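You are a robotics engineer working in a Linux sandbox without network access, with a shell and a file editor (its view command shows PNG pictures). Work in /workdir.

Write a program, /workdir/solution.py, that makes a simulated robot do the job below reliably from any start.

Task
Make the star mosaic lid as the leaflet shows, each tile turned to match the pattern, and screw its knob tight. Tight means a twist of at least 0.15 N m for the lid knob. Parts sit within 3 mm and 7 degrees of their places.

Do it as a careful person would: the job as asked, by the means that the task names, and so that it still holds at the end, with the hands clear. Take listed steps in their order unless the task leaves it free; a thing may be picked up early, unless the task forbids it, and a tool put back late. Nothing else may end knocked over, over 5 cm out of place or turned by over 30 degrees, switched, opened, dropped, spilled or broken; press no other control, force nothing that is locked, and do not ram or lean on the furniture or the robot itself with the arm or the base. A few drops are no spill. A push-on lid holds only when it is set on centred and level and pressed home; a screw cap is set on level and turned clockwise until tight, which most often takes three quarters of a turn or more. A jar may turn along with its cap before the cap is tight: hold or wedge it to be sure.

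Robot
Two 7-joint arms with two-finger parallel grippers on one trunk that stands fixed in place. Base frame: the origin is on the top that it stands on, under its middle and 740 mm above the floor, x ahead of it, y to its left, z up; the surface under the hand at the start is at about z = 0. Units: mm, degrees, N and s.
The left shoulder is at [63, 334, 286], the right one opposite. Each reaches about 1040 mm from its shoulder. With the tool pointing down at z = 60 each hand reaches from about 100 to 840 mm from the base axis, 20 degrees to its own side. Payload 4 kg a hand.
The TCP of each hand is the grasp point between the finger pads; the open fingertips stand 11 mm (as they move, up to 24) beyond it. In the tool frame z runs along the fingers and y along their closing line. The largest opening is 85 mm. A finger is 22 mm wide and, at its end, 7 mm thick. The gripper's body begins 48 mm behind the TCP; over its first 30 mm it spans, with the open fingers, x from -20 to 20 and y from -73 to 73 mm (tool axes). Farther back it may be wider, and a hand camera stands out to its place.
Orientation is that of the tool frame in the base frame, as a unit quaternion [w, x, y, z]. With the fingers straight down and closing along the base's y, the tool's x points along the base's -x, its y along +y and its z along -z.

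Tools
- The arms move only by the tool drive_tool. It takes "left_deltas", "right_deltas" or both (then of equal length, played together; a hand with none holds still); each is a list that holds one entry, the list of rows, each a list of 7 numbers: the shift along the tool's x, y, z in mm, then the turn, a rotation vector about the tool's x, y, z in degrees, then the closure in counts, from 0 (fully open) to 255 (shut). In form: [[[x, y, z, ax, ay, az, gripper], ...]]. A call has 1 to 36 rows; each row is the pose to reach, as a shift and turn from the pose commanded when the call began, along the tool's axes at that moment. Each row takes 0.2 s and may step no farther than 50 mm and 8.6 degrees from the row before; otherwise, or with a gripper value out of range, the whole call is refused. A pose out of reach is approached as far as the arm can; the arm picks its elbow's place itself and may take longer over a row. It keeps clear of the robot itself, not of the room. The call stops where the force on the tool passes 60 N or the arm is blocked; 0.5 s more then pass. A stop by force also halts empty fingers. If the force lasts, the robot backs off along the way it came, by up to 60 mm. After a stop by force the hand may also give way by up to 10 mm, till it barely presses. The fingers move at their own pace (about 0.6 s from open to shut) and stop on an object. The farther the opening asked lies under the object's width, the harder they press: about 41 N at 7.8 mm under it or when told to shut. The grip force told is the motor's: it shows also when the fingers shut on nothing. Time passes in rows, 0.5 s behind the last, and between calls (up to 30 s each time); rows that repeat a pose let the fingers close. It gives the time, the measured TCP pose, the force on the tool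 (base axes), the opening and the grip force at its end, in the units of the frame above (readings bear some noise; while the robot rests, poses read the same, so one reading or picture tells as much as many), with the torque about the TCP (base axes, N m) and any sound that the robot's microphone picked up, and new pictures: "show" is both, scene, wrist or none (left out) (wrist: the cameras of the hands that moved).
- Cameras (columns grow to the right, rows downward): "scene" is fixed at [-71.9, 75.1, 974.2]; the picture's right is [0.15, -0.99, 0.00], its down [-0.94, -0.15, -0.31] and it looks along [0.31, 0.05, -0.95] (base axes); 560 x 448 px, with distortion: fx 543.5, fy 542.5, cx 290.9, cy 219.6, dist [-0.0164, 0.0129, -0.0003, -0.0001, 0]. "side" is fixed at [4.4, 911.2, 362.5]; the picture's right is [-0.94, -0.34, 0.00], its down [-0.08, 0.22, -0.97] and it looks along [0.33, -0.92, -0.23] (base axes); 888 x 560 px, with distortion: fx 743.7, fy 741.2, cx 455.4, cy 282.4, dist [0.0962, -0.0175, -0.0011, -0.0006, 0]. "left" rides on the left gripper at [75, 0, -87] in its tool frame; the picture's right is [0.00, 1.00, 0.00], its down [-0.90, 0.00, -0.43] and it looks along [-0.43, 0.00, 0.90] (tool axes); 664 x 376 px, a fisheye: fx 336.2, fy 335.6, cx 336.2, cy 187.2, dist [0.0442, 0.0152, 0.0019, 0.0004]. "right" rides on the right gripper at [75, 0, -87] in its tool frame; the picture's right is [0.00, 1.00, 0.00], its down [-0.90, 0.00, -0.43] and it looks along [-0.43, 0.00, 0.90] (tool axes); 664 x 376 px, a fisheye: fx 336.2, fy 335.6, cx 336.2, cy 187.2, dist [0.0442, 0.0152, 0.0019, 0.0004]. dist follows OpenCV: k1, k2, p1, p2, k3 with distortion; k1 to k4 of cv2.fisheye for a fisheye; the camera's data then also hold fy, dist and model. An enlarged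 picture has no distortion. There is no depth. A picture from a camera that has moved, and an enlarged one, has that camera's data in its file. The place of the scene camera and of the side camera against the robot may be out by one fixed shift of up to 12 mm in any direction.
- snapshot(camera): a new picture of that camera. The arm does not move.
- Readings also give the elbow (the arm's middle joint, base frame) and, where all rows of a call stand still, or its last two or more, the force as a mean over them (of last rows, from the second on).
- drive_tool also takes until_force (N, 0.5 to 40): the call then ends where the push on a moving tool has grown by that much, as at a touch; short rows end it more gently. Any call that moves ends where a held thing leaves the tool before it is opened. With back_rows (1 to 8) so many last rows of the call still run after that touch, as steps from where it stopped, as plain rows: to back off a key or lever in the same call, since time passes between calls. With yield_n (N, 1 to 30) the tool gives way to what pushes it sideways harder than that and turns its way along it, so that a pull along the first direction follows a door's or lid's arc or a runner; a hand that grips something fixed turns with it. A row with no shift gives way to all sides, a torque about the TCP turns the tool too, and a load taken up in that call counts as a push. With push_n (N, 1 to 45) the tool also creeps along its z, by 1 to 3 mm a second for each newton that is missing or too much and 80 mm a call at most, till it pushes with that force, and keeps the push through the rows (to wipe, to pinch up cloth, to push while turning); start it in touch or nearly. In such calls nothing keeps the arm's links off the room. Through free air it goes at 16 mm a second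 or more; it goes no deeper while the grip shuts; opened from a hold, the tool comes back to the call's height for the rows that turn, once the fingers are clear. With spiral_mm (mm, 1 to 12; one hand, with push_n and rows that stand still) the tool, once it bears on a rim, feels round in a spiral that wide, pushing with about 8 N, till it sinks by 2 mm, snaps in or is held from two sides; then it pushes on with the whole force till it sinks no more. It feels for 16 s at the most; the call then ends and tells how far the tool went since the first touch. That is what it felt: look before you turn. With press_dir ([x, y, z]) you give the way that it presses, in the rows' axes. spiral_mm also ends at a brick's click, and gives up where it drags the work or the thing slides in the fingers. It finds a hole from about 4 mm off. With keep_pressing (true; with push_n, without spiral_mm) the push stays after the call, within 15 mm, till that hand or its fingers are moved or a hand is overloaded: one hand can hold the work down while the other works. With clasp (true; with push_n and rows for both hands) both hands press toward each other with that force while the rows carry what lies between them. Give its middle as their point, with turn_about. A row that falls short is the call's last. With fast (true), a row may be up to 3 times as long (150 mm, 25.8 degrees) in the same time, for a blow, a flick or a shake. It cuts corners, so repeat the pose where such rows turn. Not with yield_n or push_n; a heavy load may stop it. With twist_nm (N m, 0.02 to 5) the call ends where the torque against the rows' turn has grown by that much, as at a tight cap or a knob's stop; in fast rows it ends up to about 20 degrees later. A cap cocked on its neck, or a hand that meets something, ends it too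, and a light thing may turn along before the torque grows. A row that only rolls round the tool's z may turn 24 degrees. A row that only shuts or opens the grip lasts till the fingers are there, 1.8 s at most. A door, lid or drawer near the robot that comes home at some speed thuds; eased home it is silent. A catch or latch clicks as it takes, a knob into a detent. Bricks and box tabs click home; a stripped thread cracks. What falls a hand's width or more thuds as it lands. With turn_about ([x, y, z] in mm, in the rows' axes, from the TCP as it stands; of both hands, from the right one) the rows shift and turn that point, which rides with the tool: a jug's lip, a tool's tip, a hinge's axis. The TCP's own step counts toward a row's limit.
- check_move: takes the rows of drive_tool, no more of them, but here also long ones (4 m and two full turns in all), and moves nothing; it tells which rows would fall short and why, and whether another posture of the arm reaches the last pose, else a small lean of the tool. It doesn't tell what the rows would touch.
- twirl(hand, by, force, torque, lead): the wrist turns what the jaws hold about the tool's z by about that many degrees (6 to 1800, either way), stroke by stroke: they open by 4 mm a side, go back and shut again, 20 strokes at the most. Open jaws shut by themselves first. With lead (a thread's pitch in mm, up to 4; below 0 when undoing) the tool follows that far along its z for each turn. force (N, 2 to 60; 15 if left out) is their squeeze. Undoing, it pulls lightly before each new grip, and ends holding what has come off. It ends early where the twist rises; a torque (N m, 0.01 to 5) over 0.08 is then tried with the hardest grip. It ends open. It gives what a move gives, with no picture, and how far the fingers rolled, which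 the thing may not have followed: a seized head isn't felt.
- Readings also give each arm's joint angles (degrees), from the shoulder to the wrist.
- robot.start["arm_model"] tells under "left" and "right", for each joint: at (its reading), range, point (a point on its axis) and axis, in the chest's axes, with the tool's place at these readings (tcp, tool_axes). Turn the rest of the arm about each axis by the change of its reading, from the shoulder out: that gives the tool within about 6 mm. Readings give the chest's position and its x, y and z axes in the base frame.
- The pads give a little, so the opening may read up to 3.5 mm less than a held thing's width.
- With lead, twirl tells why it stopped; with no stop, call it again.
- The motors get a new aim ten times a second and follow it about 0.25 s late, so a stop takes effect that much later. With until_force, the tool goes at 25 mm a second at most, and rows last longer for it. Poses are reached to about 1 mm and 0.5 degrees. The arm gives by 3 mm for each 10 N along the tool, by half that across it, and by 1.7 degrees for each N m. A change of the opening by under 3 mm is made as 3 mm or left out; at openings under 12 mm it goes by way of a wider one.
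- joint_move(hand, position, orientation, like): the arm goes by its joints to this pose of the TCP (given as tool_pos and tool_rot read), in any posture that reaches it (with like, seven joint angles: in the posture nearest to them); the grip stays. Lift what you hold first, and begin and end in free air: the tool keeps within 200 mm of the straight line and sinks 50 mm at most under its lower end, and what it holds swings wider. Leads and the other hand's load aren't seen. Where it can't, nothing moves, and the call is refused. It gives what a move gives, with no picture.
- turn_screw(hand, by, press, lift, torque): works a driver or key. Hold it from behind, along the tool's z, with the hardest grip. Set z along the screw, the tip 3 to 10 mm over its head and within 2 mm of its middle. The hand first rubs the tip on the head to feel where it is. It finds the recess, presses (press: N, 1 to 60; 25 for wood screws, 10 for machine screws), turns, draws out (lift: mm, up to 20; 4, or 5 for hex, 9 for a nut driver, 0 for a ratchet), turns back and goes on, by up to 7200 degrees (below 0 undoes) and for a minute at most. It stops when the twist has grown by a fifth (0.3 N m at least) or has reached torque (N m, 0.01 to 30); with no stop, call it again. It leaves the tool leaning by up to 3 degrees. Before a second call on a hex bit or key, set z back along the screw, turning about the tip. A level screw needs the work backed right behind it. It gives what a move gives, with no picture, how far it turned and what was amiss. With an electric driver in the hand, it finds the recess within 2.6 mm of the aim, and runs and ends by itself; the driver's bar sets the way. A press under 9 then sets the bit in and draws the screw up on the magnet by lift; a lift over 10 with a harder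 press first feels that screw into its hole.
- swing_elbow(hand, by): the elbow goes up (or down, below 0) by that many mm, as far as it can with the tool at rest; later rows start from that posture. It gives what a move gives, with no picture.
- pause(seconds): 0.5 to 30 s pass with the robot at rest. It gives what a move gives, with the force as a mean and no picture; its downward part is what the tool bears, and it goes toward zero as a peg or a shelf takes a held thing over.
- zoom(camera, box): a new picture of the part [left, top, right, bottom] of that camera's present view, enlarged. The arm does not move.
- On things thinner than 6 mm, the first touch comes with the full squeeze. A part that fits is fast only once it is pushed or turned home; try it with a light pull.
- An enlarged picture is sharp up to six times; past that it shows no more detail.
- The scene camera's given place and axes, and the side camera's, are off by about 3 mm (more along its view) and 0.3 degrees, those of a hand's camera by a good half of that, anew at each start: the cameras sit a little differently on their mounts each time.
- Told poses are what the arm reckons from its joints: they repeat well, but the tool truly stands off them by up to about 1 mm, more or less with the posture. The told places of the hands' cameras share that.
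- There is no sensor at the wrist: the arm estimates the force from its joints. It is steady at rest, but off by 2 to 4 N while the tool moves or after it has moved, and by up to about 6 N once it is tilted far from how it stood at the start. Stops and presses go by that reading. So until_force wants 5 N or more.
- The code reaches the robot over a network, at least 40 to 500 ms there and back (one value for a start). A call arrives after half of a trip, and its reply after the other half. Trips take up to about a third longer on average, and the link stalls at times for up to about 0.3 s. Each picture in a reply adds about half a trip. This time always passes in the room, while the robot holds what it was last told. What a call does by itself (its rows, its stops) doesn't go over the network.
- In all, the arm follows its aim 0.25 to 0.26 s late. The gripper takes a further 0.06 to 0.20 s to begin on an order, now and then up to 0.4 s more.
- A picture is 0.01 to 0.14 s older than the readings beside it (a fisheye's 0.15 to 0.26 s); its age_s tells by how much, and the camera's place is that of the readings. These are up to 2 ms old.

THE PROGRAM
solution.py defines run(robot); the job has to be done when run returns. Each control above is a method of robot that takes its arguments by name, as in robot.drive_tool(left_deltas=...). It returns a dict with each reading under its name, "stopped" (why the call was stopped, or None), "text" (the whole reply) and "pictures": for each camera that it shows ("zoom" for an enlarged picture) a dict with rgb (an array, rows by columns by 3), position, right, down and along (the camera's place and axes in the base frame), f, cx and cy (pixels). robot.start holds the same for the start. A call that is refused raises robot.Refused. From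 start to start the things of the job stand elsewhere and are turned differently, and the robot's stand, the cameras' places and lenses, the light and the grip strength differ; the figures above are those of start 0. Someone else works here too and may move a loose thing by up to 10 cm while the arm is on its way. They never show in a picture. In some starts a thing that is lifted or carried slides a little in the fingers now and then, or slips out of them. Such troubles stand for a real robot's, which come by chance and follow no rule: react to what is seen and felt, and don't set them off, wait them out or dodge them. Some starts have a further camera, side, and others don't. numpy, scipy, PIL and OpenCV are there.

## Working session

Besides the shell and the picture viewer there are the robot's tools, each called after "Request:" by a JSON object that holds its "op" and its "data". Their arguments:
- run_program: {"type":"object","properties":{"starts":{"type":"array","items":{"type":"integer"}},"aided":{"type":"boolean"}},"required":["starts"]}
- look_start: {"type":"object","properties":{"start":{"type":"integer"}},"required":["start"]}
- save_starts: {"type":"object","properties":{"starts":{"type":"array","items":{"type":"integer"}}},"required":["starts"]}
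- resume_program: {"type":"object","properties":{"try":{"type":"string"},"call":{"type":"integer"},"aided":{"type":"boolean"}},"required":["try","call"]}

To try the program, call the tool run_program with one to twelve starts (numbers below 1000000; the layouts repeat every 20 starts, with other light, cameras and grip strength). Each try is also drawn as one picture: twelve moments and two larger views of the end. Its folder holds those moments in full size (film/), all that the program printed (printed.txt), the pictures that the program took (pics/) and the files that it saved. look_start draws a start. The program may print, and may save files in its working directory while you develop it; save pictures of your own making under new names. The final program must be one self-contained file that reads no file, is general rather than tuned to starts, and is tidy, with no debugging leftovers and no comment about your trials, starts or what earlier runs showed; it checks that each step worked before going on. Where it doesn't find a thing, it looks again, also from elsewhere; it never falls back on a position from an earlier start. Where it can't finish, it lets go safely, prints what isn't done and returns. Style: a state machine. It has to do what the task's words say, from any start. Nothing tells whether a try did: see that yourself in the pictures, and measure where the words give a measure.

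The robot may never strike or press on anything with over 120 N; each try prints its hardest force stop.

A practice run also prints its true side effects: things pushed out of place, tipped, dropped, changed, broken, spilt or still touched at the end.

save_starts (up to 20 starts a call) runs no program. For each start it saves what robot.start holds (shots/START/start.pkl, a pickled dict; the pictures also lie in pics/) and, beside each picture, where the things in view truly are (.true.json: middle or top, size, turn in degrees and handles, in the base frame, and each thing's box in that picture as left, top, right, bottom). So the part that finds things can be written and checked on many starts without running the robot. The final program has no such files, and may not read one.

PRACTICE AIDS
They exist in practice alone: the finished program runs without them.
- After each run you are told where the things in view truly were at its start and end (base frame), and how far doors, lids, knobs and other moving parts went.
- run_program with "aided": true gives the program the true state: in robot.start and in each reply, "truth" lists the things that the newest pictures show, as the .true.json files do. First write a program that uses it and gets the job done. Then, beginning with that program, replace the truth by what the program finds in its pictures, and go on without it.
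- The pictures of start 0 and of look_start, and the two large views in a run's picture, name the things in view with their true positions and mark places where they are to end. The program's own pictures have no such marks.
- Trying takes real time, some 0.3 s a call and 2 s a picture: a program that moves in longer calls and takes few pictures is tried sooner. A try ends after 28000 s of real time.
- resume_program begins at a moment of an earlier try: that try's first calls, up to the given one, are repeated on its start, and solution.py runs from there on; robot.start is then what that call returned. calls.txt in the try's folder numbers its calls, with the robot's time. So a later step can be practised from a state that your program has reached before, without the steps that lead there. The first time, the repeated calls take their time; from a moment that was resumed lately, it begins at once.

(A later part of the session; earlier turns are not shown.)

```bash
cd /workdir && cat src/c_vision.py src/d_hand.py
```

```text
# ---------------------------------------------------------------- vision

# log(red / green) and log(blue / green) of the colours MAT to GREY
CHROMA = np.array([(-0.75, -0.30), (-1.20, -0.90), (1.30, -0.25), (0.15, -1.25),
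                   (-0.85, 0.90), (0.30, -0.45), (0.0, 0.0)], np.float32)


def camera_pose(picture):
    axes = np.column_stack([picture[key] for key in ("right", "down", "along")])
    return frame(picture["position"], Rotation.from_matrix(axes).as_matrix())


def chroma(rgb):
    logs = np.log(rgb + 6.0)
    return logs[..., (0, 2)] - logs[..., 1:2]


class View:
    """A picture, its camera's pose and colour cast, and the boxes that block its sight."""

    def __init__(self, picture, pose, cast=(0.0, 0.0), blocks=()):
        self.picture, self.cast, self.blocks = picture, np.float32(cast), list(blocks)
        self.rgb = picture["rgb"].astype(np.float32)
        self.pose, self.eye = pose, pose[:3, 3]
        self._shares = None

    def project(self, points):
        return project(self.picture, self.pose, points)

    def shows(self, pixels, margin=2):
        size = np.array(self.rgb.shape[1::-1])
        return ((pixels > margin) & (pixels < size - 1 - margin)).all(-1)

    def sees(self, points, blocks=()):
        seen = self.shows(self.project(points))
        for box in [*self.blocks, *blocks]:
            seen &= ~box.hides(self.eye, points)
        return seen

    def shares(self):
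        """For each pixel, how far it is of each colour, MAT to PLAIN."""
        if self._shares is None:
            tint = chroma(cv2.GaussianBlur(self.rgb, (0, 0), 1.2)) - self.cast
            cost = np.stack([((tint - centre) ** 2).sum(-1) for centre in CHROMA], -1)
            odds = np.exp((cost.min(-1, keepdims=True) - cost) / 0.12)
            odds /= odds.sum(-1, keepdims=True)
            self._shares = np.dstack([odds, odds[..., (MAT, WOOD, GREY)].sum(-1)])
        return self._shares


def project(lens, pose, points):
    local = carry(inv(pose), points)
    flat = local[..., :2] / np.maximum(local[..., 2:], 1e-3)
    r = norm(flat, axis=-1, keepdims=True) + 1e-9
    if lens.get("model") == "fisheye":
        angle = np.arctan(r)
        flat = flat * angle / r * np.polyval([*lens["dist"][::-1], 1], angle ** 2)
    elif lens.get("model") == "radial":
        flat = flat * np.polyval([lens["dist"][1], lens["dist"][0], 1], np.minimum(r, 1.2) ** 2)
    return flat * (lens["f"], lens.get("fy", lens["f"])) + (lens["cx"], lens["cy"])


def sample(image, pixels):
    """The image's values at a two-dimensional array of pixel positions."""
    return cv2.remap(image, pixels.astype(np.float32), None, cv2.INTER_LINEAR,
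                     borderMode=cv2.BORDER_REPLICATE)


def find_edges(view, points, tangents, reach):
    """Seeks the nearest clear edge across each outline point: gives the points'
    pixels, their normals, the edges' offsets along these, and their clarity."""
    pixels = view.project(points)
    along = view.project(points + 0.2 * tangents) - pixels
    along /= norm(along, axis=1, keepdims=True) + 1e-9
    normals = np.c_[along[:, 1], -along[:, 0]]
    steps = np.arange(-reach - 2, reach + 3)
    line = pixels[:, None] + steps[:, None] * normals[:, None]
    profile = sum(sample(view.rgb, line + k * along[:, None]) for k in (-1.5, 0, 1.5)) / 3
    slope = norm(profile[:, 2:] - profile[:, :-2], axis=2)
    light = norm(profile[:, 2:] + profile[:, :-2], axis=2) / 2 + 25
    peak = (slope[:, 1:-1] >= slope[:, 2:]) & (slope[:, 1:-1] > slope[:, :-2])
    merit = np.minimum(slope / light, 0.6)[:, 1:-1] * peak * np.exp(-(steps[2:-2] / reach) ** 2)
    row, best = np.arange(len(points)), merit.argmax(1)
    a, b, c = (slope[row, best + k] for k in range(3))
    offsets = steps[best + 2] + np.clip((a - c) / 2 / np.minimum(a - 2 * b + c, -1e-6), -0.5, 0.5)
    return pixels, normals, offsets, np.clip((merit[row, best] - 0.03) / 0.12, 0, 1)


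def fit_outline(view, outline, guess, spread, reach=1.2, blocks=()):
    """Moves an outline onto the picture's edges, which lie within reach (mm) of
    it; spread tells how far each of the pose's six values may be off.
    Gives the pose and the share of the visible outline that found its edge."""
    points, tangents = outline(carry(inv(guess), view.eye))
    seen = view.sees(carry(guess, points), blocks)
    if seen.sum() < 30:
        return guess, 0.0
    points, tangents = points[seen], tangents[seen]
    scale = view.picture["f"] / carry(inv(view.pose), guess[:3, 3])[2]
    stiffness = 1 / np.square(spread)
    pose = guess
    for span in np.geomspace(max(reach * scale, 3), 2, 6).round().astype(int):
        pixels, normals, offsets, clarity = find_edges(
            view, carry(pose, points), tangents @ pose[:3, :3].T, span)
        slopes = np.stack([((view.project(carry(pose @ twist(0.1 * e), points)) - pixels) * normals).sum(1)
                           for e in np.eye(6)], 1) / 0.1
        gone, step = untwist(inv(guess) @ pose), np.zeros(6)
        for _ in range(4):
            weight = clarity / (1 + ((offsets - slopes @ step) / (0.25 * span)) ** 2)
            step = np.linalg.solve(slopes.T @ (slopes * weight[:, None]) + np.diag(stiffness),
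                                   slopes.T @ (weight * offsets) - stiffness * gone)
        pose = pose @ twist(step)
    return pose, float(np.mean(clarity * (abs(offsets - slopes @ step) < max(1.0, 0.09 * scale))))


def colour_match(view, colours, poses, blocks=()):
    """How well the picture's colours fit a thing at each of the poses, 0 to 1."""
    colours = colours[view.sees(carry(poses[len(poses) // 2], colours[:, :3]), blocks)]
    if len(colours) < 8:
        return np.zeros(len(poses))
    pixels = view.project(np.stack([carry(pose, colours[:, :3]) for pose in poses]))
    pixels = np.clip(pixels.round().astype(int), 0, np.array(view.rgb.shape[1::-1]) - 1)
    found = view.shares()[pixels[..., 1], pixels[..., 0], colours[:, 3].astype(int)]
    return found @ colours[:, 4] / colours[:, 4].sum()


def search(view, colours, symmetry, z, centre, half, least, step=1.0):
    """Finds a thing that stands at the height z within half (x, y) of the centre
    by its colours. Gives (match, pose) of each find, the best first."""
    radius = int(norm(colours[:, :2], axis=1).max() / step) + 2
    xs, ys = (c + step * np.arange(-int(h / step) - radius, int(h / step) + radius + 1)
              for c, h in zip(centre, half))
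    top = z + np.average(colours[:, 2], weights=colours[:, 4])
    grid = np.dstack([*np.meshgrid(xs, ys, indexing="ij"), np.full((len(xs), len(ys)), top)])
    pixels = view.project(grid)
    seen = view.sees(grid.reshape(-1, 3)).reshape(grid.shape[:2]).astype(np.float32)
    used = np.unique(colours[:, 3].astype(int))
    maps = {c: cv2.GaussianBlur(sample(view.shares()[..., c], pixels) * seen, (0, 0), 0.7) for c in used}
    turns = np.arange(0, symmetry or 1, np.degrees(3.0 / radius))
    matches = []
    for yaw in turns:
        cells = (carry(level(0, 0, 0, yaw), colours[:, :3])[:, :2] / step).round().astype(int) + radius
        kernel = np.zeros((PLAIN + 1, 2 * radius + 1, 2 * radius + 1), np.float32)
        np.add.at(kernel, (colours[:, 3].astype(int), *cells.T), colours[:, 4])
        parts = [(cv2.matchTemplate(maps[c], kernel[c], cv2.TM_CCORR), kernel[c].sum()) for c in used]
        matches.append(np.prod([np.maximum(found / weight, 0.01) ** weight for found, weight in parts], 0))
    best, which = np.max(matches, 0), np.argmax(matches, 0)
    peaks = (best >= least) & (best >= cv2.dilate(best, np.ones((int(24 / step) | 1,) * 2)))
    finds = [(float(best[i, j]), level(xs[i + radius], ys[j + radius], z, turns[which[i, j]]))
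             for i, j in zip(*np.nonzero(peaks))]
    return sorted(finds, key=lambda find: -find[0])


def fit_part(view, kind, guesses, spread, blocks=()):
    """Fits a part from each guess. Gives the best pose, and how well its outline
    and its colours fit the picture."""
    spread = np.array(spread, float)
    if not kind.symmetry:
        spread[5] = 0.01
    own = kind.colours[~np.isin(kind.colours[:, 3], (PLAIN, MAT))]
    fits = [fit_outline(view, kind.outline, guess, spread, blocks=blocks) for guess in guesses]
    fits = [(pose, edges, colour_match(view, own, [pose], blocks)[0]) for pose, edges in fits]
    return max(fits, key=lambda fit: fit[1] + fit[2])


def around(pose, xs=(0,), ys=(0,), zs=(0,), yaws=(0,)):
    return [pose @ level(x, y, z, yaw) for x in xs for y in ys for z in zs for yaw in yaws]


def polish(view, kind, pose):
    """Sharpens a find of search: first by its colours, then by its outline."""
    span = np.arange(-2, 2.1, 0.5)
    turns = np.arange(-3, 3.1) * 35 / kind.half[0] ** 1.15 if kind.symmetry else (0,)
    poses = around(pose, span, span, yaws=turns)
    match = colour_match(view, kind.colours, poses)
    best = np.argsort(match)[-12:]
    pose = pose @ twist(np.mean([untwist(inv(pose) @ poses[i]) for i in best], 0))
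    return fit_part(view, kind, around(pose, (-1, 0, 1), (-1, 0, 1)), (2, 2, 1, 0.1, 0.1, 3))


# ---------------------------------------------------------------- the hands

OPEN = 85.0
SHOULDER = (60.0, 330.0)
FLYING_Z = 175.0
ZOOM_BOX = [170, 10, 500, 340]
TOUCH_FORCE = 9.0


class Slipped(Exception):
    """The held part has left the fingers."""


class Obstructed(Exception):
    """A move that was meant to be free was stopped."""


def tip_length(width):
    """How far the fingertips stand beyond the TCP at this opening."""
    return np.interp(width, (0, 25, 32.5, 38.4, 45.1, 58.5, 72.5, 85.1),
                     (23.9, 23.8, 23.3, 22.6, 21.6, 19.1, 15.4, 10.7))


def finger_boxes(pose, width):
    return [Box(pose, (-11.5, near, -14), (11.5, near + 7.5, tip_length(width)))
            for near in (width / 2, -width / 2 - 7.5)]


class Hand:
    """One arm with its gripper and its camera."""

    def __init__(self, robot, side):
        self.robot, self.side = robot, side
        self.sign = 1 if side == "left" else -1
        self.lid = None             # the lid's pose as this arm reckons it
        self.closure = 0
        self.holds = None           # the width of what the fingers hold
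        self.note(robot.start)
        self.mount = inv(self.pose) @ camera_pose(robot.start["pictures"][side])
        self.cast = np.zeros(2)

    def note(self, reply):
        w, x, y, z = reply[f"{self.side}_tool_rot"]
        self.pose = frame(reply[f"{self.side}_tool_pos"], Rotation.from_quat((x, y, z, w)).as_matrix())
        self.force = np.array(reply[f"{self.side}_wrist_force"])
        self.width = reply[f"{self.side}_gripper_width"]
        self.wrist = reply[f"{self.side}_joint angles"][6]
        if self.holds and self.width < self.holds - 5:
            self.holds = None
            raise Slipped
        return reply

    def drive(self, way, step=45.0, rests=0, **options):
        """Shifts and turns the tool along its own axes, by step mm a row at most,
        and stays for some more rows. Gives why it was stopped, or None."""
        count = min(int(max(norm(way[:3]) / step, norm(way[3:]) / 8.4)) + 1, 36 - rests)
        rows = [[*map(float, np.multiply(way, min(k / count, 1))), self.closure]
                for k in range(1, count + rests + 1)]
        return self.note(self.robot.drive_tool(**{f"{self.side}_deltas": [rows]}, **options))["stopped"]

    def way_to(self, target):
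        return untwist(inv(self.pose) @ target)

    def shift(self, by, step=15.0, **options):
        return self.drive(self.way_to(shifted(self.pose, by)), step, **options)

    def posture(self, pose):
        """Rough joint angles at this pose, with the elbow up and a little outward."""
        bearing = np.degrees(np.arctan2(SHOULDER[1] - self.sign * pose[1, 3], pose[0, 3] - SHOULDER[0]))
        return [bearing - 20, 32, -30, 105, 22, 48, wrap(160 - self.sign * yaw_of(pose) - bearing)]

    def ease(self, pose):
        """How far a low pose lies within the arm's reach."""
        distance = norm(pose[:2, 3] - (SHOULDER[0], self.sign * SHOULDER[1]))
        return min(distance - 225, 712 - distance)

    def turn_between(self, start, wrist, target):
        """The turn about the vertical from one pose to another that the wrist
        has room for, and about where the wrist then stands."""
        turns = wrap(yaw_of(target) - yaw_of(start)) + np.array([0, -360, 360])
        wrists = wrist - 0.85 * (self.sign * turns + self.posture(target)[0] - self.posture(start)[0])
        best = np.argmin(np.maximum(abs(wrists), 155))
        return turns[best], wrists[best]

    def is_near(self, target, distance, angle):
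        way = self.way_to(target)
        return norm(way[:3]) < distance and norm(way[3:]) < angle

    def move(self, target, step=45.0):
        """Goes straight to the target through free air, or else by way of fly."""
        turn, _ = self.turn_between(self.pose, self.wrist, target)
        halfway = frame((self.pose[:3, 3] + target[:3, 3]) / 2, (level(0, 0, 0, turn / 2) @ self.pose)[:3, :3])
        for pose in (halfway, target) if abs(turn) > 150 else (target,):
            stopped = self.drive(self.way_to(pose), step)
            if stopped:
                raise Obstructed(stopped)
        if not self.is_near(target, 5, 3):
            self.fly(target)

    def rise(self, z, step=15.0):
        if self.pose[2, 3] < z - 1:
            self.shift((0, 0, z - self.pose[2, 3]), step)

    def fly(self, target):
        """Goes high over the target by the joints, into a fresh posture, and down to it."""
        self.rise(FLYING_Z, 45.0)
        x, y, z, w = Rotation.from_matrix(target[:3, :3]).as_quat().tolist()
        position = [*target[:2, 3].tolist(), max(FLYING_Z, float(target[2, 3]))]
        like = np.clip(self.posture(target), -170, 170).tolist()
        self.note(self.robot.joint_move(hand=self.side, position=position, orientation=[w, x, y, z], like=like))
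        if self.is_near(frame(position, target[:3, :3]), 10, 5) and not self.is_near(target, 3, 2):
            self.drive(self.way_to(target), 30.0)
        if not self.is_near(target, 5, 3):
            raise Obstructed(f"the {self.side} hand does not get to its aim")

    def align(self, target, tolerance=0.35, tries=4):
        """Works off the small error that a move leaves."""
        for _ in range(tries):
            way = self.way_to(target)
            if max(norm(way[:2]), abs(way[2]) / 1.7, norm(way[3:5]) / 2, abs(way[5])) < tolerance:
                break
            self.drive(0.8 * way, 2.0, rests=1)

    def feel(self, by, step=1.0, force=TOUCH_FORCE):
        """Shifts the tool slowly until it is there or meets something."""
        return self.shift(by, step, until_force=force)

    def open_to(self, width):
        self.holds = None
        self.closure = int(np.clip(round(255 * (1 - width / OPEN)), 0, 255))
        self.drive(np.zeros(6), rests=1)

    def grip(self, width):
        """Shuts the fingers, and tells whether they hold a thing of that width."""
        self.open_to(0)
        self.holds = width if -3.5 < self.width - width < 1.2 else None
        return bool(self.holds)

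    def blocks(self):
        half = self.width / 2
        return [*finger_boxes(self.pose, self.width),
                Box(self.pose, (-20, half, -48), (20, 75, -10)),
                Box(self.pose, (-20, -75, -48), (20, -half, -10)),
                Box(self.pose, (-38, -75, -80), (38, 75, -48))]

    def look(self, wide=False):
        self.note(self.robot.pause(seconds=0.6))
        if wide:
            picture = self.robot.snapshot(camera=self.side)["pictures"][self.side]
        else:
            picture = self.robot.zoom(camera=self.side, box=ZOOM_BOX)["pictures"]["zoom"]
        return View(picture, self.pose @ self.mount, self.cast, self.blocks())

    def park(self):
        self.fly(upright(400, self.sign * 520, 290, self.sign * 90))
```

```bash
cd /workdir && cat src/e_job.py; cat dev/wrap.py; cat dev/replay.py dev/rec.py dev/log.sh dev/brief.sh; ls runs dev
```

```text
# ---------------------------------------------------------------- the plan

CARRY_HEIGHT = STUD_HEIGHT + 7
LOOK_HEIGHT = 75.0
ANY_WAY, ACROSS_Y, ACROSS_X = (0, 90, 180, 270), (0, 180), (90, 270)


@dataclass
class Slot:
    """A part's place in the lid's frame, and how the part gets there."""
    name: str
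    kind: Kind
    pose: np.ndarray
    yaws: tuple         # the tool's yaws that leave room for the fingers
    depth: float        # how far the fingertips reach down the part
    path: list          # its offsets from its place on the way in; at the last it is let go
    floor: float = 0.0  # the height of what lies under the fingertips there
    push: float = TOUCH_FORCE


def make_plan():
    """The leaflet's steps. The first two bars are fences that guide the tiles;
    the point tiles first leave room for the corner tiles, and each later part
    pushes those before it home."""
    def bar(name, yaw, dx, dy):
        pose = level(0, 0, 0, yaw) @ level(BAR_OUT, BAR_ALONG, 0, 90)
        return Slot(f"{name} bar", BAR, pose, ACROSS_Y if yaw % 180 else ACROSS_X, 8.0,
                    [(dx, dy, 10), (0, 0, 10), (0, 0, 0)], push=15.0)

    def point(name, yaw, path):
        return Slot(f"{name} point tile", POINT, level(0, 0, 0, yaw) @ level(TILE_PITCH, 0, 0),
                    ACROSS_X if yaw % 180 else ACROSS_Y, 7.0, path)

    def corner(name, yaw, yaws, floor, path):
        return Slot(f"{name} corner tile", CORNER, level(0, 0, 0, yaw) @ level(TILE_PITCH, TILE_PITCH, 0),
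                    yaws, 3.2, path, floor)

    return [
        bar("far", 0, 0, 0),
        bar("left", 90, -2, 0),
        Slot("centre tile", CENTRE, level(0, 0, 0), ANY_WAY, 7.0, [(0, 0, 35), (0, 0, 20), (0, 0, 0)]),
        point("far", 0, [(-1.5, -1.6, 17), (0.9, -1.6, 17), (0.9, -1.6, 0)]),
        point("left", 90, [(-1.6, -1.5, 17), (-1.6, 0.9, 17), (-1.6, 0.9, 0)]),
        point("right", 270, [(-0.8, -3, 1), (-0.8, -0.9, 1), (-0.8, -0.9, 0)]),
        point("near", 180, [(-3, -0.8, 1), (-0.9, -0.8, 1), (-0.9, -0.8, 0)]),
        corner("far left", 0, ANY_WAY, BAR.height, [(-1.8, -1.8, 15), (-0.2, -0.2, 15)]),
        corner("far right", 270, ACROSS_Y, CORNER.height,
               [(-1.5, -4, 17), (0.6, -4, 17), (0.6, -4, 4), (0.4, 0, 4)]),
        corner("near left", 90, ACROSS_X, CORNER.height,
               [(-4, -1.5, 17), (-4, 0.6, 17), (-4, 0.6, 4), (0, 0.4, 4)]),
        corner("near right", 180, ANY_WAY, CORNER.height, [(-3.5, -3.5, 4), (0, 0, 4)]),
        bar("right", 270, 0, -2.5),
        bar("near", 180, -2.5, -2.5),
        Slot("collar", COLLAR, level(0, 0, CENTRE.height), ANY_WAY, 7.0, [(0, 0, 21), (0, 0, 10), (0, 0, 0)]),
        Slot("knob", KNOB, level(0, 0, CENTRE.height + COLLAR.height), ANY_WAY, 13.5, [(0, 0, 11), (0, 0, 0)]),
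    ]


# ---------------------------------------------------------------- the job

class GiveUp(Exception):
    pass


class Job:
    """The state machine: each state is a method that gives the next one."""

    def __init__(self, robot):
        self.robot = robot
        self.left, self.right = Hand(robot, "left"), Hand(robot, "right")
        self.hand = self.right
        self.todo, self.done = make_plan(), []
        self.sightings = {kind: [] for kind in KINDS}
        self.tries = Counter()
        self.part = None        # the pose of the loose part that is taken next
        self.hold = None        # the held part's pose in the tool's frame

    @property
    def slot(self):
        return self.todo[0]

    def run(self):
        state = self.find_blank
        while state:
            try:
                state = state()
            except Slipped:
                state = self.recover
            except (GiveUp, Obstructed, self.robot.Refused) as trouble:
                print(f"Stopped: {trouble}")
                state = None
        self.finish()

    def count(self, what, most):
        key = what, len(self.done)
        self.tries[key] += 1
        if self.tries[key] > most:
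            raise GiveUp(f"{what} failed for the {self.slot.name}")
        return self.tries[key]

    def use(self, hand):
        if hand is not self.hand:
            self.hand.park()
            self.hand = hand
        return hand

    # ------------------------------------------------------------ the blank

    def find_blank(self):
        for hand in (self.left, self.right):
            hand.shift((330 - hand.pose[0, 3], 0, 300 - hand.pose[2, 3]), 45.0)
            hand.park()
        picture = self.robot.snapshot(camera="scene")["pictures"]["scene"]
        scene = View(picture, camera_pose(picture))
        finds = search(scene, BLANK_COLOURS, 90, LID_Z_GUESS, (400, 0), (280, 350), 0.5, step=2.5)
        places = [pose[:2, 3] for _, pose in finds[:2]] + [(300, y) for y in (0, 150, -150)]
        for x, y in places:
            self.right.fly(upright(x, y, LID_Z_GUESS + 2 * LOOK_HEIGHT))
            finds = search(self.right.look(wide=True), BLANK_COLOURS, 90, LID_Z_GUESS, (x, y), (120, 150), 0.6, 1.5)
            if finds:
                pose = finds[0][1]
                guess = level(*pose[:3, 3], wrap(yaw_of(pose), 90))
                if self.calibrate(self.right, guess) and self.calibrate(self.use(self.left), self.right.lid):
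                    return self.survey
                self.use(self.right)
        raise GiveUp("the lid blank was not found")

    def calibrate(self, hand, lid):
        """Looks at the blank from three sides and touches it. That gives the
        blank's pose, and the error of the camera's mount and of its colours."""
        sights = []
        for yaw in hand.sign * np.array([180, 90, 0]):
            hand.fly(lid @ upright(0, 0, LOOK_HEIGHT, yaw))
            view = hand.look()
            seen, edges = max((fit_outline(view, blank_outline, guess, (5, 5, 3, 1, 1, 3), reach=3)
                               for guess in around(lid, (-4, 0, 4), (-4, 0, 4))), key=lambda fit: fit[1])
            if edges < 0.5:
                return False
            sights.append((view.pose, inv(seen) @ view.pose))
        wood = sample(view.rgb, view.project(carry(seen, rectangle(35, 35, 0, 2)[0]))[None])
        hand.cast = np.median(chroma(wood[0]), 0) - BLANK_CHROMA

        hand.move(lid @ upright(-32, 0, LOOK_HEIGHT))
        hand.open_to(0)
        hand.feel((0, 0, 32 - LOOK_HEIGHT), 4.0)
        hand.feel((0, 0, -20), force=6.0)
        height = hand.pose[2, 3] - tip_length(0)
        hand.rise(height + LOOK_HEIGHT)
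        hand.open_to(OPEN)
        if abs(height - seen[2, 3]) > 6:
            return False

        def misfit(x):
            pose, error = lid @ twist(x[:6]), twist(x[6:])
            gaps = [untwist(inv(pose) @ told @ error @ inv(camera)) for told, camera in sights]
            return np.r_[(np.array(gaps) / (0.2, 0.2, 0.2, 0.1, 0.1, 0.1)).ravel(), (pose[2, 3] - height) / 0.05,
                         pose[2, :2] / 0.0005, x[6:] / (2, 2, 2, 0.3, 0.3, 0.3)]

        x = least_squares(misfit, np.zeros(12)).x
        hand.lid, hand.mount = lid @ twist(x[:6]), hand.mount @ twist(x[6:])
        return True

    def placed_boxes(self, lid):
        return [slot.kind.box(lid @ slot.pose, 1.5) for slot in self.done]

    def lid_outline(self, eye):
        """What shows of the blank and of the bars that stand in it."""
        boxes = self.placed_boxes(np.eye(4))
        curves = [(*blank_outline(eye), boxes)]
        for k, slot in enumerate(self.done):
            if slot.kind is BAR:
                points, tangents = (column[::3] for column in BAR.outline(carry(inv(slot.pose), eye)))
                curves.append((carry(slot.pose, points), tangents @ slot.pose[:3, :3].T, boxes[:k] + boxes[k + 1:]))
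        shown = [~np.any([np.zeros(len(points), bool)] + [box.hides(eye, points) for box in others], 0)
                 for points, _, others in curves]
        return join((points[seen], tangents[seen]) for (points, tangents, _), seen in zip(curves, shown))

    def follow_lid(self, view, blocks):
        """The blank has some play in its nest."""
        pose, edges = fit_outline(view, self.lid_outline, self.hand.lid, (1, 1, 0.002, 0.002, 0.002, 1), blocks=blocks)
        if edges > 0.4:
            self.hand.lid = pose

    # ------------------------------------------------------------ loose parts

    def mat_z(self):
        return self.hand.lid[2, 3] - BLANK_THICKNESS

    def loose_parts(self, view, kind, centre, half, step):
        finds = search(view, kind.colours, kind.symmetry, self.mat_z() + kind.rest, centre, half, 0.42, step)
        return [(match, pose) for match, pose in finds if abs(carry(inv(self.hand.lid), pose[:3, 3]))[:2].max() > 70]

    def survey(self):
        """Sweeps the mat with both hand cameras and notes what lies there."""
        self.count("looking", 4)
        finds = {slot.kind: [] for slot in self.todo}
        stations = [(self.left, 90, 200), (self.left, -35, 200), (self.right, -35, 0), (self.right, 90, 0),
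                    (self.right, 90, -200), (self.right, -35, -200)]
        for hand, x, y in stations if self.hand is self.left else stations[::-1]:
            self.use(hand).fly(hand.lid @ upright(x, y, 140))
            hand.open_to(OPEN)
            view = hand.look(wide=True)
            for kind in finds:
                finds[kind] += self.loose_parts(view, kind, hand.pose[:2, 3] + (20, 0), (110, 150), 1.5)
        for kind, found in finds.items():
            kept = self.sightings[kind] = []
            for _, pose in sorted(found, key=lambda find: -find[0]):
                if all(kind.box(other).distance(pose[:3, 3]) > 10 for other in kept):
                    kept.append(pose)
            del kept[sum(slot.kind is kind for slot in self.todo) + 1:]
        return self.seek

    def hand_for(self, part):
        """The hand on the part's side, unless that is too close to its shoulder."""
        near, far = sorted((self.left, self.right),
                           key=lambda hand: -hand.sign * part[1, 3] - 150 * (hand is self.hand))
        return near if near.ease(part) > min(20, far.ease(part)) else far

    def choose_grip(self, part):
        """The part's pose in the tool's frame that suits both its places."""
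        hand, slot, kind = self.hand, self.slot, self.slot.kind
        reach = kind.height - slot.depth + tip_length(kind.width)
        options = []
        for yaw in slot.yaws:
            hold = inv(upright(0, 0, reach, yaw - yaw_of(slot.pose)))
            for turn in range(0, 360, kind.symmetry or 15):
                pick = part @ level(0, 0, 0, turn) @ inv(hold)
                at_pick = hand.posture(pick)[6]
                swing, at_lid = hand.turn_between(pick, at_pick, hand.lid @ slot.pose @ inv(hold))
                camera = carry(inv(hand.lid) @ pick, (100, 0, 0))
                cost = (10 * max(abs(at_pick), abs(at_lid), 110) + abs(swing)
                        + 50 * max(abs(camera[0]) - 185, 0))
                options.append((cost, pick, hold))
        return min(options, key=lambda option: option[0])[1:]

    def seek(self):
        """Takes a close look where a part of the next kind was seen."""
        if not self.todo:
            return self.inspect
        kind = self.slot.kind
        if not self.sightings[kind]:
            return self.survey
        self.count("seeking", 20)
        sighting = self.sightings[kind].pop(0)
        hand = self.use(self.hand_for(sighting))
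        pick, _ = self.choose_grip(sighting)
        above = frame((*pick[:2, 3], hand.lid[2, 3] + LOOK_HEIGHT + kind.rest), pick[:3, :3])
        (hand.move if hand.is_near(above, 80, 30) else hand.fly)(above)
        hand.open_to(kind.width + 16)
        view = hand.look()
        finds = self.loose_parts(view, kind, sighting[:2, 3], (45, 45), 1.0)
        for _, pose in sorted(finds, key=lambda find: norm(find[1][:3, 3] - sighting[:3, 3]))[:2]:
            pose, edges, colours = polish(view, kind, pose)
            if edges > 0.5 and colours > 0.7:
                self.part = level(*pose[:2, 3], sighting[2, 3], yaw_of(pose))
                if norm(pose[:2, 3] - hand.pose[:2, 3]) < 12:
                    return self.grasp
                self.sightings[kind].insert(0, self.part)
                break
        return self.seek

    def grasp(self):
        hand, kind = self.hand, self.slot.kind
        self.count("grasping", 8)
        pick, self.hold = self.choose_grip(self.part)
        top = hand.pose[2, 3]
        above = shifted(pick, (0, 0, self.slot.depth + 30))
        (hand.move if hand.is_near(above, 80, 50) else hand.fly)(above)
        if not hand.feel(pick[:3, 3] - hand.pose[:3, 3], 3.0):
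            hand.align(pick, 0.45, 2)
            if hand.grip(kind.width):
                self.hold = shifted(self.hold, hand.way_to(pick)[:3] * (1, 0, 1))
                return self.bring
        hand.open_to(kind.width + 16)
        hand.rise(top)
        self.sightings[kind].append(self.part)
        return self.seek

    def recover(self):
        hand = self.hand
        self.count("holding", 6)
        hand.rise(hand.lid[2, 3] + LOOK_HEIGHT)
        hand.open_to(OPEN)
        below = hand.pose @ self.hold
        self.sightings[self.slot.kind].insert(
            0, level(*below[:2, 3], self.mat_z() + self.slot.kind.rest, yaw_of(below)))
        return self.seek

    # ------------------------------------------------------------ placing

    def tool_at(self, offset):
        """The tool's pose with the held part at this offset from its place,
        raised if the fingertips would touch what lies under them."""
        lid, slot = self.hand.lid, self.slot
        pose = shifted(slot.pose, offset) @ inv(self.hold)
        lowest = min(box.corners()[:, 2].min() for box in finger_boxes(pose, slot.kind.width))
        return lid @ shifted(pose, (0, 0, max(0, slot.floor + 0.8 - lowest)))

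    def bring(self):
        """Carries the part over its place, and sees how it sits in the fingers."""
        hand, slot, kind = self.hand, self.slot, self.slot.kind
        self.count("placing", 10)
        hover = self.tool_at((*slot.path[0][:2], CARRY_HEIGHT + kind.hangs - slot.pose[2, 3]))
        hand.rise(hover[2, 3])
        hand.move(hover, 25.0)
        view = hand.look()
        across = abs(self.hold[1, 1]) > 0.7
        spread = (2, 1, 2, 0.01, 3, 1) if across else (1, 2, 2, 3, 0.01, 1)
        guesses = [hand.pose @ twist((x, 0, z, 0, 0, 0)) @ self.hold for x in (-1.2, 0, 1.2) for z in (-1.2, 0, 1.2)]
        fingers, view.blocks = view.blocks, finger_boxes(hand.pose, hand.width + 1) + view.blocks[2:]
        pose, edges, colours = fit_part(view, kind, guesses, spread)
        slide = untwist(inv(hand.pose @ self.hold) @ pose)
        if edges > 0.4 and (norm(slide[:3]) > 1.5 or norm(slide[3:]) > 2.5):
            self.hold = inv(hand.pose) @ pose
        self.follow_lid(view, [kind.box(hand.pose @ self.hold, 1.5)])
        return self.insert

    def insert(self):
        """Leads the part along its path, feeling its way."""
        hand, slot = self.hand, self.slot
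        stops = [self.tool_at(offset) for offset in slot.path]
        above = shifted(stops[0], (0, 0, max(0, hand.pose[2, 3] - stops[0][2, 3])))
        hand.align(above, 0.8, 2)
        if hand.feel(stops[0][:3, 3] - hand.pose[:3, 3], 2.0):
            return self.bring
        hand.align(stops[0])
        for start, end in zip(stops, stops[1:]):
            by = end[:3, 3] - start[:3, 3]
            if end is stops[-1] and by[2] < -0.5:
                hand.feel(by - (0, 0, 1 + 0.3 * slot.push), force=slot.push)
            elif norm(by) > 0.1 and hand.feel(by) and by[2] < -0.5:
                break
        if slot.kind is KNOB:
            return self.screw
        if slot.kind in (BAR, CENTRE, COLLAR) and hand.pose[2, 3] - stops[-1][2, 3] > 1.5:
            hand.drive(np.zeros(6), rests=3, push_n=slot.push, spiral_mm=2)
        return self.release if hand.pose[2, 3] - stops[-1][2, 3] < 1.5 else self.bring

    def release(self):
        hand = self.hand
        hand.open_to(self.slot.kind.width + 7)
        hand.rise(hand.lid[2, 3] + LOOK_HEIGHT)
        return self.check

    def check(self):
        hand, slot = self.hand, self.slot
        hand.open_to(OPEN)
        hand.move(hand.lid @ upright(0, 0, LOOK_HEIGHT + 10, yaw_of(inv(hand.lid) @ hand.pose)))
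        view = hand.look()
        self.follow_lid(view, [slot.kind.box(hand.lid @ slot.pose, 3)])
        guesses = around(hand.lid @ slot.pose, (-1.5, 0, 1.5), (-1.5, 0, 1.5))
        fit_part(view, slot.kind, guesses, (2, 2, 2, 2, 2, 2), self.placed_boxes(hand.lid))
        self.done.append(self.todo.pop(0))
        return self.seek

    def screw(self):
        hand = self.hand
        hand.holds = None
        for _ in range(4):
            reply = hand.note(self.robot.twirl(hand=hand.side, by=1080, force=20, torque=0.25, lead=1.0))
            if reply["stopped"]:
                break
        return self.release

    def inspect(self):
        return None

    def finish(self):
        self.hand.park()
        if self.todo:
            print("Not done:", ", ".join(slot.name for slot in self.todo))


def run(robot):
    Job(robot).run()


# ================= development wrapper =================
import pickle as _pk, time as _time, traceback as _tb
np.set_printoptions(precision=2, suppress=True, linewidth=200)
class _Spy:
    def __init__(s, robot):
        s._r = robot; s.start = robot.start; s.Refused = robot.Refused; s.n = 0; s.pic = 0; s.rec = []
        s.rec.append(('start', {}, s._strip(robot.start)))
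    def _strip(s, o):
        d = dict(o); d['pictures'] = {}
        for k, p in (o.get('pictures') or {}).items():
            q = dict(p); q['rgb'] = cv2.imencode('.png', np.ascontiguousarray(p['rgb'][:, :, ::-1]), [cv2.IMWRITE_PNG_COMPRESSION, 1])[1]; d['pictures'][k] = q
        return d
    def __getattr__(s, name):
        f = getattr(s._r, name)
        def call(**kw):
            try: o = f(**kw)
            except s.Refused as e:
                _log(f'  REFUSED {name} {e}'); raise
            s.n += 1
            s.rec.append((name, kw, s._strip(o)))
            side = 'left' if 'left_deltas' in kw or kw.get('hand') == 'left' else 'right'
            if name == 'drive_tool':
                rows = kw[side + '_deltas'][0]
                opts = {k: v for k, v in kw.items() if 'deltas' not in k}
                _log(f"  #{s.n} t={o['clock']} {side[0]} n={len(rows)} d={np.round(rows[-1], 1).tolist()} {opts or ''} -> p={o[side + '_tool_pos']} F={o[side + '_wrist_force']} w={o[side + '_gripper_width']} j={np.round(o[side + '_joint angles']).astype(int).tolist()}" + (f" STOP {o['stopped']}" if o['stopped'] else '') + (f" SOUND {o['sound']}" if o.get('sound') else ''))
                if 'spiral_mm' in kw: _log('  TEXT ' + ' | '.join(l for l in o['text'].split('\n') if not l.startswith(('left_', 'right_', 'chest', 'clock', 'truth')))[:600])
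            elif name == 'joint_move': _log(f"  #{s.n} t={o['clock']} {side[0]} JOINT -> p={o[side + '_tool_pos']} j={np.round(o[side + '_joint angles']).astype(int).tolist()} like={np.round(kw.get('like', 0)).astype(int).tolist()} {o['stopped'] or ''}")
            elif name in ('zoom', 'snapshot'): _log(f'  #{s.n} {name} {kw.get("camera")}')
            elif name != 'pause': _log(f"  #{s.n} {name} {kw} -> " + ' | '.join(l for l in o['text'].split('\n') if not l.startswith(('left' if side == 'right' else 'right', 'chest'))))
            extra = {k for k in set(o) - _KEYS - set(s.start) if not any(w in k for w in ('allow', 'mean force', 'times;', 'stopped in'))}
            if extra: _log(f'  KEYS { {k: o[k] for k in extra} }')
            return o
        return call
_KEYS = {'truth', 'taken'}
_lines = []
def _log(t): _lines.append(t)
_job = [None]
def _rel(pose):
    j = _job[0]
    return untwist(inv(j.hand.lid) @ pose) if j is not None and j.hand.lid is not None else untwist(pose)
_fit_part = fit_part
def fit_part(view, kind, guesses, *a, **k):
    r = _fit_part(view, kind, guesses, *a, **k)
    _log(f'  fit {kind.name} n={len(guesses)} lid:{_rel(r[0])} vs guess:{untwist(inv(guesses[len(guesses) // 2]) @ r[0])} e={r[1]:.2f} c={r[2]:.2f}')
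    return r
_search = search
def search(view, colours, *a, **k):
    r = _search(view, colours, *a, **k)
    name = [q.name for q in KINDS if q.colours is colours]
    if r: _log(f'  search {name} ' + ' '.join(f'{m:.2f}@{_rel(p)[[0, 1, 5]].round().astype(int).tolist()}' for m, p in r[:6]))
    return r
def _trace(name):
    f = getattr(Job, name)
    def g(self, *a, **k):
        _log(f'{name.upper()} {self.todo[0].name if self.todo else ""}')
        try: return f(self, *a, **k)
        except BaseException as e:
            _log(f'  RAISED {type(e).__name__} {e}'); raise
    g.__name__ = name
    setattr(Job, name, g)
for _n in 'find_blank survey seek grasp recover bring insert release check screw inspect finish press set_aside mend locate'.split():
    if hasattr(Job, _n): _trace(_n)
_cal = Job.calibrate
def _calibrate(self, hand, lid):
    r = _cal(self, hand, lid)
    _log(f'  calibrated {hand.side} {r}' + (f' lid={untwist(hand.lid)} E={untwist(hand.mount)} cast={hand.cast}' if r else ''))
    return r
Job.calibrate = _calibrate
_fo = fit_outline
def fit_outline(view, outline, guess, *a, **k):
    r = _fo(view, outline, guess, *a, **k)
    if getattr(outline, '__name__', '') == 'lid_outline': _log(f'  lid moved {untwist(inv(guess) @ r[0])} e={r[1]:.2f}')
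    return r
def run(robot, save=True):
    spy = _Spy(robot); t = _time.time()
    try:
        _job[0] = Job(spy); _job[0].run()
    except Exception:
        _log(_tb.format_exc()); print(_tb.format_exc()[-600:])
    finally:
        if save:
            open('log.txt', 'w').write('\n'.join(_lines) + '\n')
            _pk.dump(spy.rec, open('rec.pkl', 'wb'))
        print('calls', spy.n, 'real', round(_time.time() - t), {k: v for k, v in _job[0].tries.items() if v > 1})
"""Replays a recorded try against the dev build and hands every fit_part call to a hook."""
import sys,importlib.util,glob,pickle,cv2,numpy as np
sys.path.insert(0,'/workdir/dev')
from rec import load
class Done(BaseException): pass
class Fake:
    class Refused(Exception): pass
    def __init__(s,rec): s.rec=rec; s.n=0; s.start=s.full(0)
    def full(s,n):
        o=dict(s.rec[n][2]); o['pictures']={k:dict(p,rgb=cv2.imdecode(p['rgb'],1)[:,:,::-1].copy()) for k,p in o['pictures'].items()}; return o
    def __getattr__(s,name):
        def f(**kw):
            s.n+=1
            if s.n>=len(s.rec) or s.rec[s.n][0]!=name: raise Done(f'diverged at {s.n} {name}')
            return s.full(s.n)
        return f
def module(path):
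    sp=importlib.util.spec_from_file_location('sol',path); m=importlib.util.module_from_spec(sp); sys.modules['sol']=m; sp.loader.exec_module(m); return m
def harvest(run):
    """all looks of a run: call number, state, side, hand pose, width, lid, E, cast, slot index, hold, part"""
    d=glob.glob(f'/workdir/runs/{run}*')[0]; m=module(d+'/solution.py'); rb=Fake(load(d)); out=[]
    job=m.Job(rb); m._job[0]=job; look=m.Hand.look
    def spy(h,*a,**k):
        v=look(h,*a,**k); st=[l for l in m._lines if l[0]!=' '][-1].split()[0]
        out.append(dict(n=rb.n,state=st,side=h.side,pose=h.pose,width=h.width,lid=h.lid,cam=h.pose@h.mount,cast=h.cast,k=len(job.done),hold=job.hold,part=job.part)); return v
    m.Hand.look=spy
    try: job.run()
    except Done as e: print(e)
    pickle.dump(out,open(d+'/looks.pkl','wb')); return out
def looks(run):
    d=glob.glob(f'/workdir/runs/{run}*')[0]
    try: return pickle.load(open(d+'/looks.pkl','rb'))
    except FileNotFoundError: return harvest(run)
def draw(v,curves,s=1,gamma=.6):
    im=(255*(v.rgb/255)**gamma).astype(np.uint8)[:,:,::-1].copy(); im=cv2.resize(im,None,fx=s,fy=s,interpolation=cv2.INTER_CUBIC)
    for P in curves:
        for u in v.project(P): cv2.circle(im,tuple(int(16*((c+.5)*s-.5)) for c in u),12,(255,255,0),-1,cv2.LINE_AA,4)
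    return im
import pickle,cv2,numpy as np,sys,glob
def load(run):
    d=glob.glob(f'/workdir/runs/{run}*')[0] if not run.startswith('/') else run
    rec=pickle.load(open(d+'/rec.pkl','rb'))
    return rec
def pic(rec,n):
    p=dict(next(iter(rec[n][2]['pictures'].values()))); p['rgb']=cv2.imdecode(p['rgb'],1)[:,:,::-1].copy(); return p
if __name__=='__main__':
    sys.path.insert(0,'/workdir/dev'); from mont import mont
    rec=load(sys.argv[1]); size=int(sys.argv[2]); ns=[int(a) for a in sys.argv[3:]]
    ims=[]
    for n in ns:
        im=(255*(pic(rec,n)['rgb'][:,:,::-1]/255.)**0.7).astype(np.uint8).copy(); cv2.putText(im,str(n),(5,28),0,1,(255,255,255),2); ims.append(im)
    mont(ims,'/workdir/pics/m.png',min(len(ns),max(1,1400//size)),size)
#!/bin/bash
# usage: log.sh run [from [to]]  -- compact
f=$(ls -d /workdir/runs/$1*| head -1)/log.txt
sed -n "${2:-1},${3:-100000}p" $f | sed -E "s/\.0([],])/\1/g; s/, /,/g; s/'until_force': /uf/; s/ t=[0-9.]+//; s/stopped in row ([0-9]+) \((left|right) hand\): the force on the tool changed by as much as.*/touch@\1/; s/  +/ /g" | cut -c1-${W:-200}
#!/bin/bash
/workdir/dev/log.sh $1 | grep -E "^[A-Z]|fit |STOP|TEXT|KEYS|RAISED|twirl|REFUSED|SOUND${2:+|$2}" | sed -E 's/ w=[0-9.]+ j=.*\]( STOP|$)/\1/' | grep -v -E "^(RELEASE|GRASP|INSERT)" | sed -E 's/ n=9//; s/lid moved/L/; s/fit [a-z]+ ?[a-z]* lid://; s/vs guess://' | cut -c1-${W:-150}
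dev:
base.py
brief.sh
cal.pkl
clean.py
ex1.py
ex2.py
ex3.py
ex4.py
geo.py
log.sh
mont.py
rec.py
replay.py
t1.py
t2.py
t3.py
t4.py
t5.py
t_cal.py
t_col.py
t_fit.py
t_tune.py
v0.py
vis.py
wrap.py

runs:
002_start3
003_start3
004_start13
004_start15
004_start17
004_start3
005_start3
006_start3
007_start3
008_start3
009_start3
010_start3
```

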